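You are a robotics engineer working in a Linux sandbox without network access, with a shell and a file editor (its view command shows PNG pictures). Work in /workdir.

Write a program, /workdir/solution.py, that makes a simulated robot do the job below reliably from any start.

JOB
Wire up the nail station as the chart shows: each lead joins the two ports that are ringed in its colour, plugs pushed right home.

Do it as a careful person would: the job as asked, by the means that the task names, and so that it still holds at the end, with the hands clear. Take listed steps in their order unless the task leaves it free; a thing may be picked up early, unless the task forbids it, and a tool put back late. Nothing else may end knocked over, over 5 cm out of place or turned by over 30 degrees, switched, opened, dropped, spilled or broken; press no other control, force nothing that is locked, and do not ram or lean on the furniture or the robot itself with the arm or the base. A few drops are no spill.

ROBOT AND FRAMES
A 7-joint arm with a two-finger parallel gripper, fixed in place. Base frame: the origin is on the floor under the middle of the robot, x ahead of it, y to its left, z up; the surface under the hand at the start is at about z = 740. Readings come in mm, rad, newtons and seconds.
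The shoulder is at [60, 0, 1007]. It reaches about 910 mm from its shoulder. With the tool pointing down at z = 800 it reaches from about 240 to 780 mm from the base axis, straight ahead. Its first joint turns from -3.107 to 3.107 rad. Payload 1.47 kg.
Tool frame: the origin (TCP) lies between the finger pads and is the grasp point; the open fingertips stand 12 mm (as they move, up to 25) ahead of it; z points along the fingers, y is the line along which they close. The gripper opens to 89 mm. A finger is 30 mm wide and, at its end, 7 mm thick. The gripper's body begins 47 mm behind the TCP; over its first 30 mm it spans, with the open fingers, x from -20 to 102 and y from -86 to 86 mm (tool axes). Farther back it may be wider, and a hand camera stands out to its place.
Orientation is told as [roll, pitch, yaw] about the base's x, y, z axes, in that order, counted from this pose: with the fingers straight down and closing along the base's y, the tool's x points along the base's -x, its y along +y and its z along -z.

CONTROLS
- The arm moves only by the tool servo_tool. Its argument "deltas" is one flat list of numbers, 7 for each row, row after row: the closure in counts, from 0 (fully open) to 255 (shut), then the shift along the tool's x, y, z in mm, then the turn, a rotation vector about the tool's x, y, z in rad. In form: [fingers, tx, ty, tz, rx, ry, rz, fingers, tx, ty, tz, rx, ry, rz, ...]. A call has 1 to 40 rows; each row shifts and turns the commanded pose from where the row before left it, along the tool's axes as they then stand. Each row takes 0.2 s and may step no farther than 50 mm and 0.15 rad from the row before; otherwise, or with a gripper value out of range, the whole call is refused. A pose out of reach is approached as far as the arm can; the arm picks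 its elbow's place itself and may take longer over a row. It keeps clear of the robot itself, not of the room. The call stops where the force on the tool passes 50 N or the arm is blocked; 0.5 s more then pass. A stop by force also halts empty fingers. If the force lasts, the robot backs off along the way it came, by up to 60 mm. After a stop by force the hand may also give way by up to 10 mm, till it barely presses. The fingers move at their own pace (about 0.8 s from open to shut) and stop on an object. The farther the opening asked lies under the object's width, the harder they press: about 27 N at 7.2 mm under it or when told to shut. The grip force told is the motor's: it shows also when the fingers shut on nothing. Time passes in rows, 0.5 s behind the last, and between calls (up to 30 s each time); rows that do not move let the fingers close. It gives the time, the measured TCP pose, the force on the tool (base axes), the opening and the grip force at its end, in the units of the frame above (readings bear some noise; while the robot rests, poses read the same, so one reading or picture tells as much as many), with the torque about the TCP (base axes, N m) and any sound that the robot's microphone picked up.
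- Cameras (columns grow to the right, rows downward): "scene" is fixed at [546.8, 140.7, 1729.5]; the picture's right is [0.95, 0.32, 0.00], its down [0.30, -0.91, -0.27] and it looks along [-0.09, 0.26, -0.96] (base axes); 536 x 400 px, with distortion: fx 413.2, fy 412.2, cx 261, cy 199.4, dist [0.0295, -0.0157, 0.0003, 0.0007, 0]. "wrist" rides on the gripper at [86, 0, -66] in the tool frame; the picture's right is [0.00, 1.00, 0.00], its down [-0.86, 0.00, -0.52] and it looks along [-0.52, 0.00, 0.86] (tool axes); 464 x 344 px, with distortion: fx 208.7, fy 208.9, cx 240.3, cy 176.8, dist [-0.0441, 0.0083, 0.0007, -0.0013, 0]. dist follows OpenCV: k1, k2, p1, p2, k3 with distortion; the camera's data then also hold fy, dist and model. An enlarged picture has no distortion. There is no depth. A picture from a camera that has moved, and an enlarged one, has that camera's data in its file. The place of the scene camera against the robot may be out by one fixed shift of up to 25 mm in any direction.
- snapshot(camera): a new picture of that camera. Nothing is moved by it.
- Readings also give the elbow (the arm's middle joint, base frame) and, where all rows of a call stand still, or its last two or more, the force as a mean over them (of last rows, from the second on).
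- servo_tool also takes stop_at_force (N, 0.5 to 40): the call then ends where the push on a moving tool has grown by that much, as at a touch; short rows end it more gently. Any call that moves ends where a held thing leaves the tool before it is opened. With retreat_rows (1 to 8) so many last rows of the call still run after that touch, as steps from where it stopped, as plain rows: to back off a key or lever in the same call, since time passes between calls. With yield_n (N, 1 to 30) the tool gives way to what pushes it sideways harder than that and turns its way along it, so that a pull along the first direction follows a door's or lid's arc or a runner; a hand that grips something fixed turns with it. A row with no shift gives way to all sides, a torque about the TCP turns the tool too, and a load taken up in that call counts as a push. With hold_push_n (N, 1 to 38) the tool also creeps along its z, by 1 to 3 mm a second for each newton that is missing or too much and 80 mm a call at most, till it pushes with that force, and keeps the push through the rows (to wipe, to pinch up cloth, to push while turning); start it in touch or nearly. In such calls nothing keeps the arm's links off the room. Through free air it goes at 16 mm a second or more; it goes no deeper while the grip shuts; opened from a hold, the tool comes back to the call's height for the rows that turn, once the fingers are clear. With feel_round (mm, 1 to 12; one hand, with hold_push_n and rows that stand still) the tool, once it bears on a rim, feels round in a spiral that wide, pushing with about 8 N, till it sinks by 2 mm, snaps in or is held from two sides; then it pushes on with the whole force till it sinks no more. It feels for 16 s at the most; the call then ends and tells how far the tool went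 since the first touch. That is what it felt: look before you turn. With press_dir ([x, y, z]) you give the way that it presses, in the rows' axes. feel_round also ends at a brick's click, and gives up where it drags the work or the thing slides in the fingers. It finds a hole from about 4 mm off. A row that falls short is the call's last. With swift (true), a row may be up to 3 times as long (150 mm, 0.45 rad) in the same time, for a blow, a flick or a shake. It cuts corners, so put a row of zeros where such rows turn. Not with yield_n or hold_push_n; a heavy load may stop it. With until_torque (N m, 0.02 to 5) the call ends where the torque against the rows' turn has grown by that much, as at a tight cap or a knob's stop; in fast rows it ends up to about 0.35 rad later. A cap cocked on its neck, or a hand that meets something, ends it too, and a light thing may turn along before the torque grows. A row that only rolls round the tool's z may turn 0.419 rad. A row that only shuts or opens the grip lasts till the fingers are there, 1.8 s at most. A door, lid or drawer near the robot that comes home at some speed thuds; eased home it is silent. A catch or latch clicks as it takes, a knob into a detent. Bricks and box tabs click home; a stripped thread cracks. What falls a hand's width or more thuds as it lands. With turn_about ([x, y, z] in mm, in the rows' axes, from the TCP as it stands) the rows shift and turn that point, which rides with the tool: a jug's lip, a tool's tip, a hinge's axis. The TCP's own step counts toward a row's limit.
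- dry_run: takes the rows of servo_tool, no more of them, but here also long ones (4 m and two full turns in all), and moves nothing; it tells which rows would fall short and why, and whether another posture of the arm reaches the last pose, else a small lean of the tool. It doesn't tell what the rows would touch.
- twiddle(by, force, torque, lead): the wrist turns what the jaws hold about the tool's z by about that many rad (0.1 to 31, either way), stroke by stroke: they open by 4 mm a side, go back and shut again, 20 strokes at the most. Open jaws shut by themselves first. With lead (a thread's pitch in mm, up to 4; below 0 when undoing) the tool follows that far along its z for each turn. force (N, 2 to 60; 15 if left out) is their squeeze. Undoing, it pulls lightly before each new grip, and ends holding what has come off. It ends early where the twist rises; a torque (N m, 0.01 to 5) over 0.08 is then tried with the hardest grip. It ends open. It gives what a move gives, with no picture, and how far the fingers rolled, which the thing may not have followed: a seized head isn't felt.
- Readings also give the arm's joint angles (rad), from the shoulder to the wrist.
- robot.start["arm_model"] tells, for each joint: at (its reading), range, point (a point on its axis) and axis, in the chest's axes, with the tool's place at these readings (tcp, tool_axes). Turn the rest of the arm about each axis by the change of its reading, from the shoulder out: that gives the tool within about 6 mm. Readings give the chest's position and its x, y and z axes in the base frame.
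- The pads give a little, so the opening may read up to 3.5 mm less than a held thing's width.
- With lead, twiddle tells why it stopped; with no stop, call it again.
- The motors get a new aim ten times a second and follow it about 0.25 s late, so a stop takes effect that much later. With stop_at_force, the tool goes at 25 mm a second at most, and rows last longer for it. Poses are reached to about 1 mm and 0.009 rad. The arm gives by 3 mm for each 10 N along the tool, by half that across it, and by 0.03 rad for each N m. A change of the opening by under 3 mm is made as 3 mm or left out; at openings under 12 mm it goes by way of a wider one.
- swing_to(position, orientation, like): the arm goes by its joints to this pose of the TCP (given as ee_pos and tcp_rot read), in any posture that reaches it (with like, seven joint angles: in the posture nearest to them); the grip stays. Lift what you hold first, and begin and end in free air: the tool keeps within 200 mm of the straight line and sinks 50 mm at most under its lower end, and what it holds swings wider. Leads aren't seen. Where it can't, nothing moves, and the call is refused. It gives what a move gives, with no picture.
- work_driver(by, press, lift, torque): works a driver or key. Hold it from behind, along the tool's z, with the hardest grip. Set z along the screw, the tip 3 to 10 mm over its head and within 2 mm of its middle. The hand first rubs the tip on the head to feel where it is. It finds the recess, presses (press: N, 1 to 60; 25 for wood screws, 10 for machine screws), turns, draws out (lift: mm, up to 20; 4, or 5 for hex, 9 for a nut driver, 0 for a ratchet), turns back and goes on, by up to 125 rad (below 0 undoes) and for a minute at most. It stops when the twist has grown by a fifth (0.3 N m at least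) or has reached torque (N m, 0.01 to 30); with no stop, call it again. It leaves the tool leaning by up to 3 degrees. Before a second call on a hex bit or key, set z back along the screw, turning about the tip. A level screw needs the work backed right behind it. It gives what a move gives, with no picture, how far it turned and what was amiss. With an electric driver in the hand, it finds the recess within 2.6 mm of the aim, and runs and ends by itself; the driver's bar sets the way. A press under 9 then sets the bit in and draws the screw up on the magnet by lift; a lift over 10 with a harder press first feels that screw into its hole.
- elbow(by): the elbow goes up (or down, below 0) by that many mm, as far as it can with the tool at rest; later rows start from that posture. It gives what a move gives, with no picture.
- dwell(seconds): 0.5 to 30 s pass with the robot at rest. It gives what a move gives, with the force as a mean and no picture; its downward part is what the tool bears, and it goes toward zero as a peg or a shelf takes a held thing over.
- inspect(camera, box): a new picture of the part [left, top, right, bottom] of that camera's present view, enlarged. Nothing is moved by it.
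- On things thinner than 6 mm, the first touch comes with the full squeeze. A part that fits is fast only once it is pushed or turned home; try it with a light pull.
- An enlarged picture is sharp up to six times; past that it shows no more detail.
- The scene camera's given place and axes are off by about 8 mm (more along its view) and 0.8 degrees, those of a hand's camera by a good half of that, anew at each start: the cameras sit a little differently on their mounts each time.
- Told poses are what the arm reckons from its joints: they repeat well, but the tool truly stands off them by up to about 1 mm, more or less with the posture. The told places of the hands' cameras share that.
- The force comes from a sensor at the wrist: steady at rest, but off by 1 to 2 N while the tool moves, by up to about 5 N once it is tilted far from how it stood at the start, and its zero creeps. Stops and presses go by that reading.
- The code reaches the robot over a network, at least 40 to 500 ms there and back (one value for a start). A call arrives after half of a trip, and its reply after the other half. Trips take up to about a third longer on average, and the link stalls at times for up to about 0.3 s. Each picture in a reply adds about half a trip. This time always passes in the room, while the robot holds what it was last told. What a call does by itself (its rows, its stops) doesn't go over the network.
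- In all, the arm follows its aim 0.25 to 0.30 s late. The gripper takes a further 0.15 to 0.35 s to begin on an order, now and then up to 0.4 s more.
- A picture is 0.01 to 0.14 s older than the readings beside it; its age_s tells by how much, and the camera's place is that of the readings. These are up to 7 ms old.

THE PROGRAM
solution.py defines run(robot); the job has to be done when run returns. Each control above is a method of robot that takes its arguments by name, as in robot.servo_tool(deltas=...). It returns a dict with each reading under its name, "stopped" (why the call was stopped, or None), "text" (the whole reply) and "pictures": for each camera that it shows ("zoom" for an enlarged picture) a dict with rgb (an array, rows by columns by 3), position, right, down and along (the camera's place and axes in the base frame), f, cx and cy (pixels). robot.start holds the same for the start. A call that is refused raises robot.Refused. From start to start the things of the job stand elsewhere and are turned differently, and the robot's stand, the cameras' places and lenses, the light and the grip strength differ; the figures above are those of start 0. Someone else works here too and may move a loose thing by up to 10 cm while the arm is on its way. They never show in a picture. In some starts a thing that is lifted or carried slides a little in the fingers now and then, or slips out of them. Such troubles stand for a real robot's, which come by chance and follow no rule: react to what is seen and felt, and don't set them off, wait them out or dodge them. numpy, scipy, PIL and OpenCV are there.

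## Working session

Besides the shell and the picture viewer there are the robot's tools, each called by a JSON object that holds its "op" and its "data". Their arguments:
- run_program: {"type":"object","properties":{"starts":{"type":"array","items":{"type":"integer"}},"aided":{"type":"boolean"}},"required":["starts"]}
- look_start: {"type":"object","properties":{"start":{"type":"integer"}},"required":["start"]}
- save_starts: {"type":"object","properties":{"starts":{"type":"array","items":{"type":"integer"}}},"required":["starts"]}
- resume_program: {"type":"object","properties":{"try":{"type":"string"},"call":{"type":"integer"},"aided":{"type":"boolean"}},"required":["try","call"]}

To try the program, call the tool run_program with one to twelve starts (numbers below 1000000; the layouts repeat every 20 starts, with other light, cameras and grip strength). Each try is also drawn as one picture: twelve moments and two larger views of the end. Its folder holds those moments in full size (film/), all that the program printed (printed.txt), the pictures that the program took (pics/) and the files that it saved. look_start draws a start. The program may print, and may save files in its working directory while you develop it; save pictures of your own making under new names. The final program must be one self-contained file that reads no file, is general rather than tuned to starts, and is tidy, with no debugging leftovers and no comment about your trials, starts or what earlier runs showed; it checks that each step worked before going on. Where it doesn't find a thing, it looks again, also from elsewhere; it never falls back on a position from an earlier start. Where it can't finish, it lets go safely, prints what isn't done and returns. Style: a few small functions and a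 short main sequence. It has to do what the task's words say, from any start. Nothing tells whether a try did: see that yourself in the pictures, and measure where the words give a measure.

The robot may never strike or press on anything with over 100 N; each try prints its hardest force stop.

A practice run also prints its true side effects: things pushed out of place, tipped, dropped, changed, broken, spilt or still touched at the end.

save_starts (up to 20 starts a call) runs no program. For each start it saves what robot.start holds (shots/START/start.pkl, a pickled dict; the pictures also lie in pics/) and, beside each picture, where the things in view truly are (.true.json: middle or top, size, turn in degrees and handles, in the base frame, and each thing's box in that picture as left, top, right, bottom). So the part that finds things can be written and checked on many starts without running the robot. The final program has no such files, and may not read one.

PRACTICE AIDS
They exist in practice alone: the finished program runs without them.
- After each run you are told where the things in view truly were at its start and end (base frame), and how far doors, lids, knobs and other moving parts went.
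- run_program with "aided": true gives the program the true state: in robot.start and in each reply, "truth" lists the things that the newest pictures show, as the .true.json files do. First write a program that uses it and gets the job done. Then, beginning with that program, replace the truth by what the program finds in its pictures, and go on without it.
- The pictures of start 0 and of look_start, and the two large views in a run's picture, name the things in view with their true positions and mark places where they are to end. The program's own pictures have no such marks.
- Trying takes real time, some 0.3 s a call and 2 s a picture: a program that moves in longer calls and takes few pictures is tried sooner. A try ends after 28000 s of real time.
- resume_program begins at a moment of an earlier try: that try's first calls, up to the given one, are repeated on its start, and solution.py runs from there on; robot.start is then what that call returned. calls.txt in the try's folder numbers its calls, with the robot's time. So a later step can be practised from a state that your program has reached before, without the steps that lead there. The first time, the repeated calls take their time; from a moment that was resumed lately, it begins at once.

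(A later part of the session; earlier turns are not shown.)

View /workdir/runs/027_start1015/film.png

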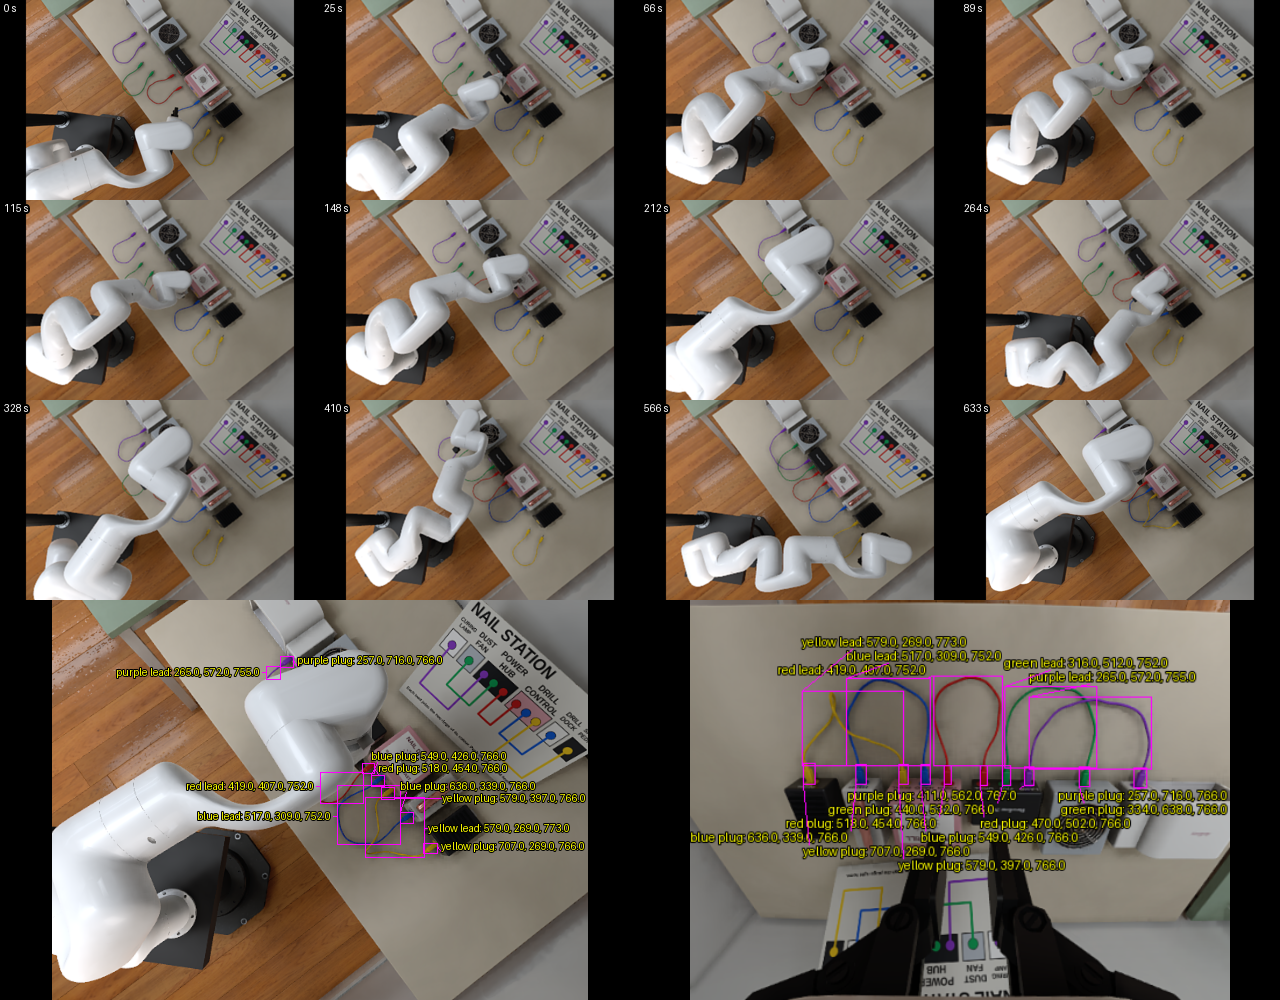

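{"op": "run_program", "data": {"starts": [901,6282,15003,27185,64206,141428,500009,999990]}}

```text
start 901: the program ran to its end; ended at 487 s after 376 calls; force stops 0; side effects: none; picture: runs/028_start901/film.png
truly, at the start (base frame, mm): purple lead middle [132.0, 452.0, 743.0]; purple plug middle [221.0, 521.0, 746.0], turned -72.0 degrees; purple plug middle [244.0, 447.0, 746.0], turned -72.0 degrees; green lead middle [271.0, 308.0, 743.0]; green plug middle [294.0, 418.0, 746.0], turned -32.0 degrees; green plug middle [360.0, 376.0, 746.0], turned -32.0 degrees; red lead middle [403.0, 182.0, 744.0]; red plug middle [429.0, 291.0, 746.0], turned -33.0 degrees; red plug middle [494.0, 248.0, 747.0], turned -34.0 degrees; blue lead middle [465.0, 151.0, 743.0]; blue plug middle [547.0, 231.0, 746.0], turned -65.0 degrees; blue plug middle [578.0, 160.0, 746.0], turned -67.0 degrees; yellow lead middle [574.0, -80.0, 743.0]; yellow plug middle [551.0, 32.0, 746.0], turned -9.0 degrees; yellow plug middle [628.0, 21.0, 746.0], turned -9.0 degrees
truly, at the end (base frame, mm): purple lead middle [266.0, 431.0, 754.0]; purple plug middle [257.0, 574.0, 766.0], turned -44.0 degrees; purple plug middle [411.0, 420.0, 766.0], turned -45.0 degrees; green lead middle [316.0, 370.0, 751.0]; green plug middle [334.0, 497.0, 766.0], turned -45.0 degrees; green plug middle [440.0, 391.0, 766.0], turned -45.0 degrees; red lead middle [422.0, 262.0, 753.0]; red plug middle [470.0, 361.0, 766.0], turned -45.0 degrees; red plug middle [518.0, 313.0, 766.0], turned -45.0 degrees; blue lead middle [516.0, 168.0, 751.0]; blue plug middle [549.0, 285.0, 766.0], turned -45.0 degrees; blue plug middle [636.0, 198.0, 766.0], turned -45.0 degrees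; yellow lead middle [571.0, 119.0, 753.0]; yellow plug middle [579.0, 255.0, 766.0], turned -45.0 degrees; yellow plug middle [707.0, 127.0, 766.0], turned -45.0 degrees
Every lead joins its two ports.

start 6282: the program ran to its end; ended at 912 s after 758 calls; force stops 0; side effects: none; picture: runs/028_start6282/film.png
truly, at the start (base frame, mm): purple lead middle [130.0, 424.0, 743.0]; purple plug middle [200.0, 512.0, 746.0], turned -59.0 degrees; purple plug middle [240.0, 445.0, 746.0], turned -59.0 degrees; green lead middle [277.0, 309.0, 743.0]; green plug middle [369.0, 372.0, 746.0], turned -75.0 degrees; green plug middle [388.0, 297.0, 746.0], turned -79.0 degrees; red lead middle [379.0, 240.0, 744.0]; red plug middle [438.0, 343.0, 746.0], turned -47.0 degrees; red plug middle [476.0, 278.0, 747.0], turned -45.0 degrees; blue lead middle [447.0, 161.0, 744.0]; blue plug middle [504.0, 252.0, 746.0], turned -54.0 degrees; blue plug middle [561.0, 199.0, 746.0], turned -55.0 degrees; yellow lead middle [570.0, 4.0, 743.0]; yellow plug middle [664.0, 68.0, 746.0], turned -76.0 degrees; yellow plug middle [683.0, -7.0, 746.0], turned -76.0 degrees
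truly, at the end (base frame, mm): purple lead middle [310.0, 399.0, 768.0]; purple plug middle [446.0, 385.0, 766.0], turned -45.0 degrees; purple plug middle [292.0, 539.0, 766.0], turned -44.0 degrees; green lead middle [350.0, 337.0, 752.0]; green plug middle [370.0, 461.0, 766.0], turned -45.0 degrees; green plug middle [476.0, 355.0, 766.0], turned -45.0 degrees; red lead middle [462.0, 225.0, 752.0]; red plug middle [505.0, 326.0, 766.0], turned -45.0 degrees; red plug middle [553.0, 278.0, 766.0], turned -45.0 degrees; blue lead middle [552.0, 138.0, 751.0]; blue plug middle [585.0, 250.0, 766.0], turned -45.0 degrees; blue plug middle [672.0, 162.0, 766.0], turned -45.0 degrees; yellow lead middle [607.0, 85.0, 754.0]; yellow plug middle [614.0, 220.0, 766.0], turned -45.0 degrees; yellow plug middle [742.0, 92.0, 766.0], turned -45.0 degrees
A try with a blue plug was given up: it is hemmed in by other leads.
A try with a blue plug was given up: it is hemmed in by other leads.
A try with a red plug was given up: it is hemmed in by other leads.
A try with a red plug was given up: it is hemmed in by other leads.
A try with a blue plug was given up: the plug is not well held.
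A try with a red plug was given up: the plug is not well held.
A try with a red plug was given up: it is hemmed in by other leads.
A try with a blue plug was given up: it is hemmed in by other leads.
A try with a blue plug was given up: it is hemmed in by other leads.
A try with a red plug was given up: it is hemmed in by other leads.
A try with a red plug was given up: the plug is not well held.
A try with a blue plug was given up: it is hemmed in by other leads.
Every lead joins its two ports.

start 15003: the program ran to its end; ended at 569 s after 360 calls; force stops 0; side effects: none; picture: runs/028_start15003/film.png
truly, at the start (base frame, mm): purple lead middle [162.0, 406.0, 743.0]; purple plug middle [188.0, 516.0, 746.0], turned -33.0 degrees; purple plug middle [253.0, 473.0, 746.0], turned -33.0 degrees; green lead middle [263.0, 380.0, 743.0]; green plug middle [333.0, 479.0, 746.0], turned -75.0 degrees; green plug middle [354.0, 404.0, 746.0], turned -74.0 degrees; red lead middle [381.0, 293.0, 743.0]; red plug middle [459.0, 374.0, 746.0], turned -64.0 degrees; red plug middle [493.0, 304.0, 746.0], turned -64.0 degrees; blue lead middle [505.0, 156.0, 743.0]; blue plug middle [560.0, 256.0, 746.0], turned -49.0 degrees; blue plug middle [612.0, 198.0, 746.0], turned -49.0 degrees; yellow lead middle [644.0, 15.0, 743.0]; yellow plug middle [696.0, 116.0, 746.0], turned -47.0 degrees; yellow plug middle [749.0, 59.0, 746.0], turned -47.0 degrees
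truly, at the end (base frame, mm): purple lead middle [301.0, 466.0, 751.0]; purple plug middle [292.0, 610.0, 765.0], turned -44.0 degrees; purple plug middle [446.0, 456.0, 766.0], turned -45.0 degrees; green lead middle [371.0, 393.0, 751.0]; green plug middle [370.0, 532.0, 765.0], turned -45.0 degrees; green plug middle [476.0, 426.0, 766.0], turned -45.0 degrees; red lead middle [454.0, 300.0, 750.0]; red plug middle [505.0, 396.0, 766.0], turned -45.0 degrees; red plug middle [553.0, 348.0, 765.0], turned -45.0 degrees; blue lead middle [553.0, 203.0, 752.0]; blue plug middle [585.0, 320.0, 766.0], turned -45.0 degrees; blue plug middle [672.0, 233.0, 766.0], turned -45.0 degrees; yellow lead middle [613.0, 163.0, 772.0]; yellow plug middle [742.0, 162.0, 766.0], turned -45.0 degrees; yellow plug middle [614.0, 290.0, 765.0], turned -45.0 degrees
Every lead joins its two ports.

start 27185: the program ran to its end; ended at 571 s after 372 calls; force stops 0; side effects: none; picture: runs/028_start27185/film.png
truly, at the start (base frame, mm): purple lead middle [101.0, 536.0, 742.0]; purple plug middle [129.0, 644.0, 746.0], turned -35.0 degrees; purple plug middle [193.0, 600.0, 746.0], turned -35.0 degrees; green lead middle [251.0, 428.0, 743.0]; green plug middle [303.0, 528.0, 746.0], turned -48.0 degrees; green plug middle [356.0, 470.0, 746.0], turned -48.0 degrees; red lead middle [363.0, 314.0, 743.0]; red plug middle [371.0, 426.0, 746.0], turned -24.0 degrees; red plug middle [442.0, 394.0, 746.0], turned -24.0 degrees; blue lead middle [481.0, 239.0, 743.0]; blue plug middle [512.0, 348.0, 746.0], turned -36.0 degrees; blue plug middle [575.0, 303.0, 746.0], turned -36.0 degrees; yellow lead middle [485.0, 85.0, 737.0]; yellow plug middle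 [555.0, 174.0, 746.0], turned -58.0 degrees; yellow plug middle [596.0, 108.0, 746.0], turned -58.0 degrees
truly, at the end (base frame, mm): purple lead middle [265.0, 572.0, 755.0]; purple plug middle [257.0, 716.0, 766.0], turned -44.0 degrees; purple plug middle [411.0, 562.0, 766.0], turned -45.0 degrees; green lead middle [315.0, 513.0, 751.0]; green plug middle [334.0, 638.0, 766.0], turned -45.0 degrees; green plug middle [440.0, 532.0, 766.0], turned -44.0 degrees; red lead middle [423.0, 403.0, 754.0]; red plug middle [470.0, 502.0, 767.0], turned -44.0 degrees; red plug middle [518.0, 454.0, 766.0], turned -45.0 degrees; blue lead middle [519.0, 308.0, 752.0]; blue plug middle [549.0, 426.0, 766.0], turned -45.0 degrees; blue plug middle [636.0, 339.0, 766.0], turned -45.0 degrees; yellow lead middle [571.0, 260.0, 754.0]; yellow plug middle [579.0, 397.0, 766.0], turned -45.0 degrees; yellow plug middle [707.0, 269.0, 766.0], turned -45.0 degrees
Every lead joins its two ports.

start 64206: the program ran to its end; ended at 553 s after 385 calls; force stops 0; side effects: none; picture: runs/028_start64206/film.png
truly, at the start (base frame, mm): purple lead middle [158.0, 563.0, 744.0]; purple plug middle [253.0, 622.0, 746.0], turned -78.0 degrees; purple plug middle [269.0, 546.0, 747.0], turned -80.0 degrees; green lead middle [255.0, 516.0, 743.0]; green plug middle [353.0, 570.0, 746.0], turned -81.0 degrees; green plug middle [364.0, 493.0, 746.0], turned -82.0 degrees; red lead middle [401.0, 342.0, 743.0]; red plug middle [465.0, 434.0, 746.0], turned -55.0 degrees; red plug middle [510.0, 370.0, 746.0], turned -55.0 degrees; blue lead middle [495.0, 228.0, 743.0]; blue plug middle [569.0, 315.0, 746.0], turned -60.0 degrees; blue plug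 middle [607.0, 248.0, 746.0], turned -60.0 degrees; yellow lead middle [551.0, 65.0, 742.0]; yellow plug middle [643.0, 133.0, 746.0], turned -74.0 degrees; yellow plug middle [665.0, 58.0, 746.0], turned -74.0 degrees
truly, at the end (base frame, mm): purple lead middle [336.0, 501.0, 755.0]; purple plug middle [327.0, 645.0, 766.0], turned -44.0 degrees; purple plug middle [481.0, 491.0, 767.0], turned -45.0 degrees; green lead middle [383.0, 445.0, 751.0]; green plug middle [405.0, 567.0, 766.0], turned -44.0 degrees; green plug middle [511.0, 462.0, 766.0], turned -45.0 degrees; red lead middle [493.0, 333.0, 753.0]; red plug middle [541.0, 432.0, 767.0], turned -45.0 degrees; red plug middle [589.0, 384.0, 766.0], turned -45.0 degrees; blue lead middle [588.0, 239.0, 752.0]; blue plug middle [620.0, 356.0, 766.0], turned -45.0 degrees; blue plug middle [707.0, 269.0, 766.0], turned -45.0 degrees; yellow lead middle [642.0, 189.0, 755.0]; yellow plug middle [650.0, 326.0, 766.0], turned -45.0 degrees; yellow plug middle [778.0, 198.0, 766.0], turned -45.0 degrees
Every lead joins its two ports.

start 141428: the program ran to its end; ended at 540 s after 371 calls; force stops 0; side effects: none; picture: runs/028_start141428/film.png
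truly, at the start (base frame, mm): purple lead middle [141.0, 590.0, 743.0]; purple plug middle [197.0, 687.0, 746.0], turned -50.0 degrees; purple plug middle [247.0, 627.0, 746.0], turned -50.0 degrees; green lead middle [259.0, 447.0, 743.0]; green plug middle [292.0, 554.0, 746.0], turned -37.0 degrees; green plug middle [354.0, 507.0, 746.0], turned -37.0 degrees; red lead middle [416.0, 316.0, 743.0]; red plug middle [430.0, 428.0, 746.0], turned -28.0 degrees; red plug middle [499.0, 391.0, 746.0], turned -28.0 degrees; blue lead middle [475.0, 171.0, 743.0]; blue plug middle [506.0, 280.0, 746.0], turned -34.0 degrees; blue plug middle [570.0, 237.0, 747.0], turned -39.0 degrees; yellow lead middle [577.0, 113.0, 743.0]; yellow plug middle [674.0, 172.0, 746.0], turned -78.0 degrees; yellow plug middle [689.0, 96.0, 746.0], turned -78.0 degrees
truly, at the end (base frame, mm): purple lead middle [309.0, 541.0, 769.0]; purple plug middle [446.0, 527.0, 766.0], turned -45.0 degrees; purple plug middle [292.0, 680.0, 766.0], turned -44.0 degrees; green lead middle [350.0, 478.0, 752.0]; green plug middle [370.0, 603.0, 766.0], turned -45.0 degrees; green plug middle [476.0, 496.0, 766.0], turned -44.0 degrees; red lead middle [458.0, 368.0, 753.0]; red plug middle [505.0, 467.0, 766.0], turned -45.0 degrees; red plug middle [553.0, 419.0, 766.0], turned -45.0 degrees; blue lead middle [553.0, 273.0, 752.0]; blue plug middle [585.0, 391.0, 766.0], turned -44.0 degrees; blue plug middle [672.0, 304.0, 766.0], turned -45.0 degrees; yellow lead middle [607.0, 241.0, 770.0]; yellow plug middle [742.0, 233.0, 766.0], turned -46.0 degrees; yellow plug middle [614.0, 361.0, 766.0], turned -45.0 degrees
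Every lead joins its two ports.

start 500009: the program ran to its end; ended at 610 s after 386 calls; force stops 0; side effects: none; picture: runs/028_start500009/film.png
truly, at the start (base frame, mm): purple lead middle [108.0, 457.0, 742.0]; purple plug middle [155.0, 559.0, 746.0], turned -45.0 degrees; purple plug middle [210.0, 504.0, 746.0], turned -45.0 degrees; green lead middle [283.0, 362.0, 743.0]; green plug middle [300.0, 473.0, 746.0], turned -29.0 degrees; green plug middle [368.0, 435.0, 746.0], turned -29.0 degrees; red lead middle [395.0, 268.0, 744.0]; red plug middle [433.0, 374.0, 746.0], turned -39.0 degrees; red plug middle [492.0, 323.0, 746.0], turned -40.0 degrees; blue lead middle [462.0, 185.0, 745.0]; blue plug middle [516.0, 284.0, 747.0], turned -51.0 degrees; blue plug middle [570.0, 226.0, 746.0], turned -48.0 degrees; yellow lead middle [431.0, 110.0, 742.0]; yellow plug middle [502.0, 198.0, 746.0], turned -57.0 degrees; yellow plug middle [544.0, 133.0, 746.0], turned -57.0 degrees
truly, at the end (base frame, mm): purple lead middle [266.0, 502.0, 754.0]; purple plug middle [257.0, 645.0, 766.0], turned -45.0 degrees; purple plug middle [411.0, 491.0, 766.0], turned -45.0 degrees; green lead middle [315.0, 442.0, 751.0]; green plug middle [334.0, 567.0, 766.0], turned -45.0 degrees; green plug middle [440.0, 462.0, 766.0], turned -46.0 degrees; red lead middle [427.0, 329.0, 752.0]; red plug middle [470.0, 432.0, 766.0], turned -45.0 degrees; red plug middle [518.0, 384.0, 766.0], turned -45.0 degrees; blue lead middle [512.0, 246.0, 753.0]; blue plug middle [549.0, 355.0, 766.0], turned -45.0 degrees; blue plug middle [636.0, 269.0, 766.0], turned -45.0 degrees; yellow lead middle [572.0, 189.0, 751.0]; yellow plug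 middle [579.0, 326.0, 766.0], turned -45.0 degrees; yellow plug middle [707.0, 198.0, 766.0], turned -45.0 degrees
Every lead joins its two ports.

start 999990: the program ran to its end; ended at 564 s after 368 calls; force stops 0; side effects: none; picture: runs/028_start999990/film.png
truly, at the start (base frame, mm): purple lead middle [152.0, 609.0, 743.0]; purple plug middle [164.0, 721.0, 746.0], turned -26.0 degrees; purple plug middle [234.0, 686.0, 746.0], turned -26.0 degrees; green lead middle [168.0, 515.0, 744.0]; green plug middle [249.0, 593.0, 747.0], turned -67.0 degrees; green plug middle [280.0, 520.0, 746.0], turned -67.0 degrees; red lead middle [308.0, 423.0, 743.0]; red plug middle [357.0, 526.0, 746.0], turned -40.0 degrees; red plug middle [403.0, 473.0, 746.0], turned -43.0 degrees; blue lead middle [416.0, 357.0, 743.0]; blue plug middle [464.0, 461.0, 746.0], turned -45.0 degrees; blue plug middle [519.0, 405.0, 746.0], turned -44.0 degrees; yellow lead middle [435.0, 131.0, 737.0]; yellow plug middle [498.0, 226.0, 746.0], turned -54.0 degrees; yellow plug middle [544.0, 163.0, 746.0], turned -54.0 degrees
truly, at the end (base frame, mm): purple lead middle [230.0, 607.0, 755.0]; purple plug middle [221.0, 751.0, 766.0], turned -44.0 degrees; purple plug middle [375.0, 597.0, 766.0], turned -45.0 degrees; green lead middle [281.0, 548.0, 751.0]; green plug middle [299.0, 673.0, 766.0], turned -44.0 degrees; green plug middle [405.0, 567.0, 766.0], turned -43.0 degrees; red lead middle [387.0, 438.0, 752.0]; red plug middle [435.0, 537.0, 765.0], turned -44.0 degrees; red plug middle [483.0, 490.0, 766.0], turned -46.0 degrees; blue lead middle [481.0, 345.0, 752.0]; blue plug middle [514.0, 462.0, 766.0], turned -45.0 degrees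; blue plug middle [601.0, 375.0, 766.0], turned -45.0 degrees; yellow lead middle [536.0, 295.0, 753.0]; yellow plug middle [544.0, 432.0, 766.0], turned -45.0 degrees; yellow plug middle [672.0, 304.0, 766.0], turned -45.0 degrees
Every lead joins its two ports.
```

```bash
cd /workdir && for r in runs/027_* runs/028_*; do cmp -s solution.py $r/solution.py && echo -n "same " || echo -n "DIFF "; done; echo; wc -l solution.py; grep -nE "open\(|truth|DEV|FAULT|^ *log\(" solution.py; for r in runs/027_* runs/028_*; do echo "${r#runs/} $(grep -c 'given up' $r/printed.txt) $(tail -1 $r/printed.txt)"; done; cat runs/027_*/printed.txt runs/028_*/printed.txt | grep "given up" | sed 's/.*given up: //' | sort | uniq -c
```

```text
same same same same same same same same same same same same same same same same same same same same 
1084 solution.py
027_start1015 0 Every lead joins its two ports.
027_start104219 1 Every lead joins its two ports.
027_start12052 0 Every lead joins its two ports.
027_start2318 0 Every lead joins its two ports.
027_start23613 0 Every lead joins its two ports.
027_start350000 0 Every lead joins its two ports.
027_start38474 2 Every lead joins its two ports.
027_start4404 1 Every lead joins its two ports.
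027_start51096 0 Every lead joins its two ports.
027_start7731 1 Every lead joins its two ports.
027_start77777 1 Every lead joins its two ports.
027_start812347 0 Every lead joins its two ports.
028_start141428 0 Every lead joins its two ports.
028_start15003 0 Every lead joins its two ports.
028_start27185 0 Every lead joins its two ports.
028_start500009 0 Every lead joins its two ports.
028_start6282 12 Every lead joins its two ports.
028_start64206 0 Every lead joins its two ports.
028_start901 0 Every lead joins its two ports.
028_start999990 0 Every lead joins its two ports.
     15 it is hemmed in by other leads.
      3 the plug is not well held.
```

View /workdir/runs/028_start6282/film.png

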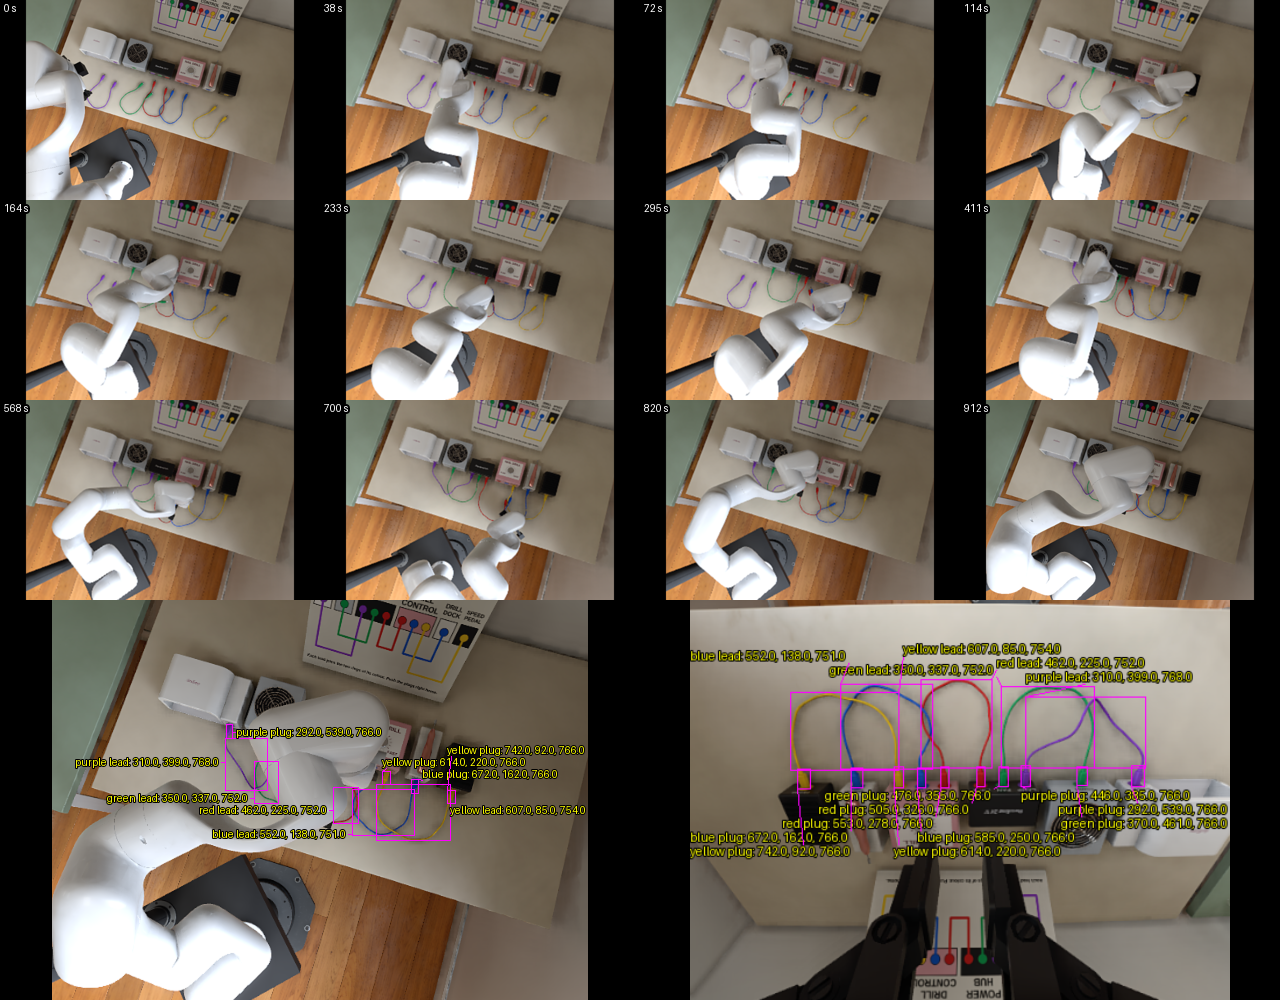

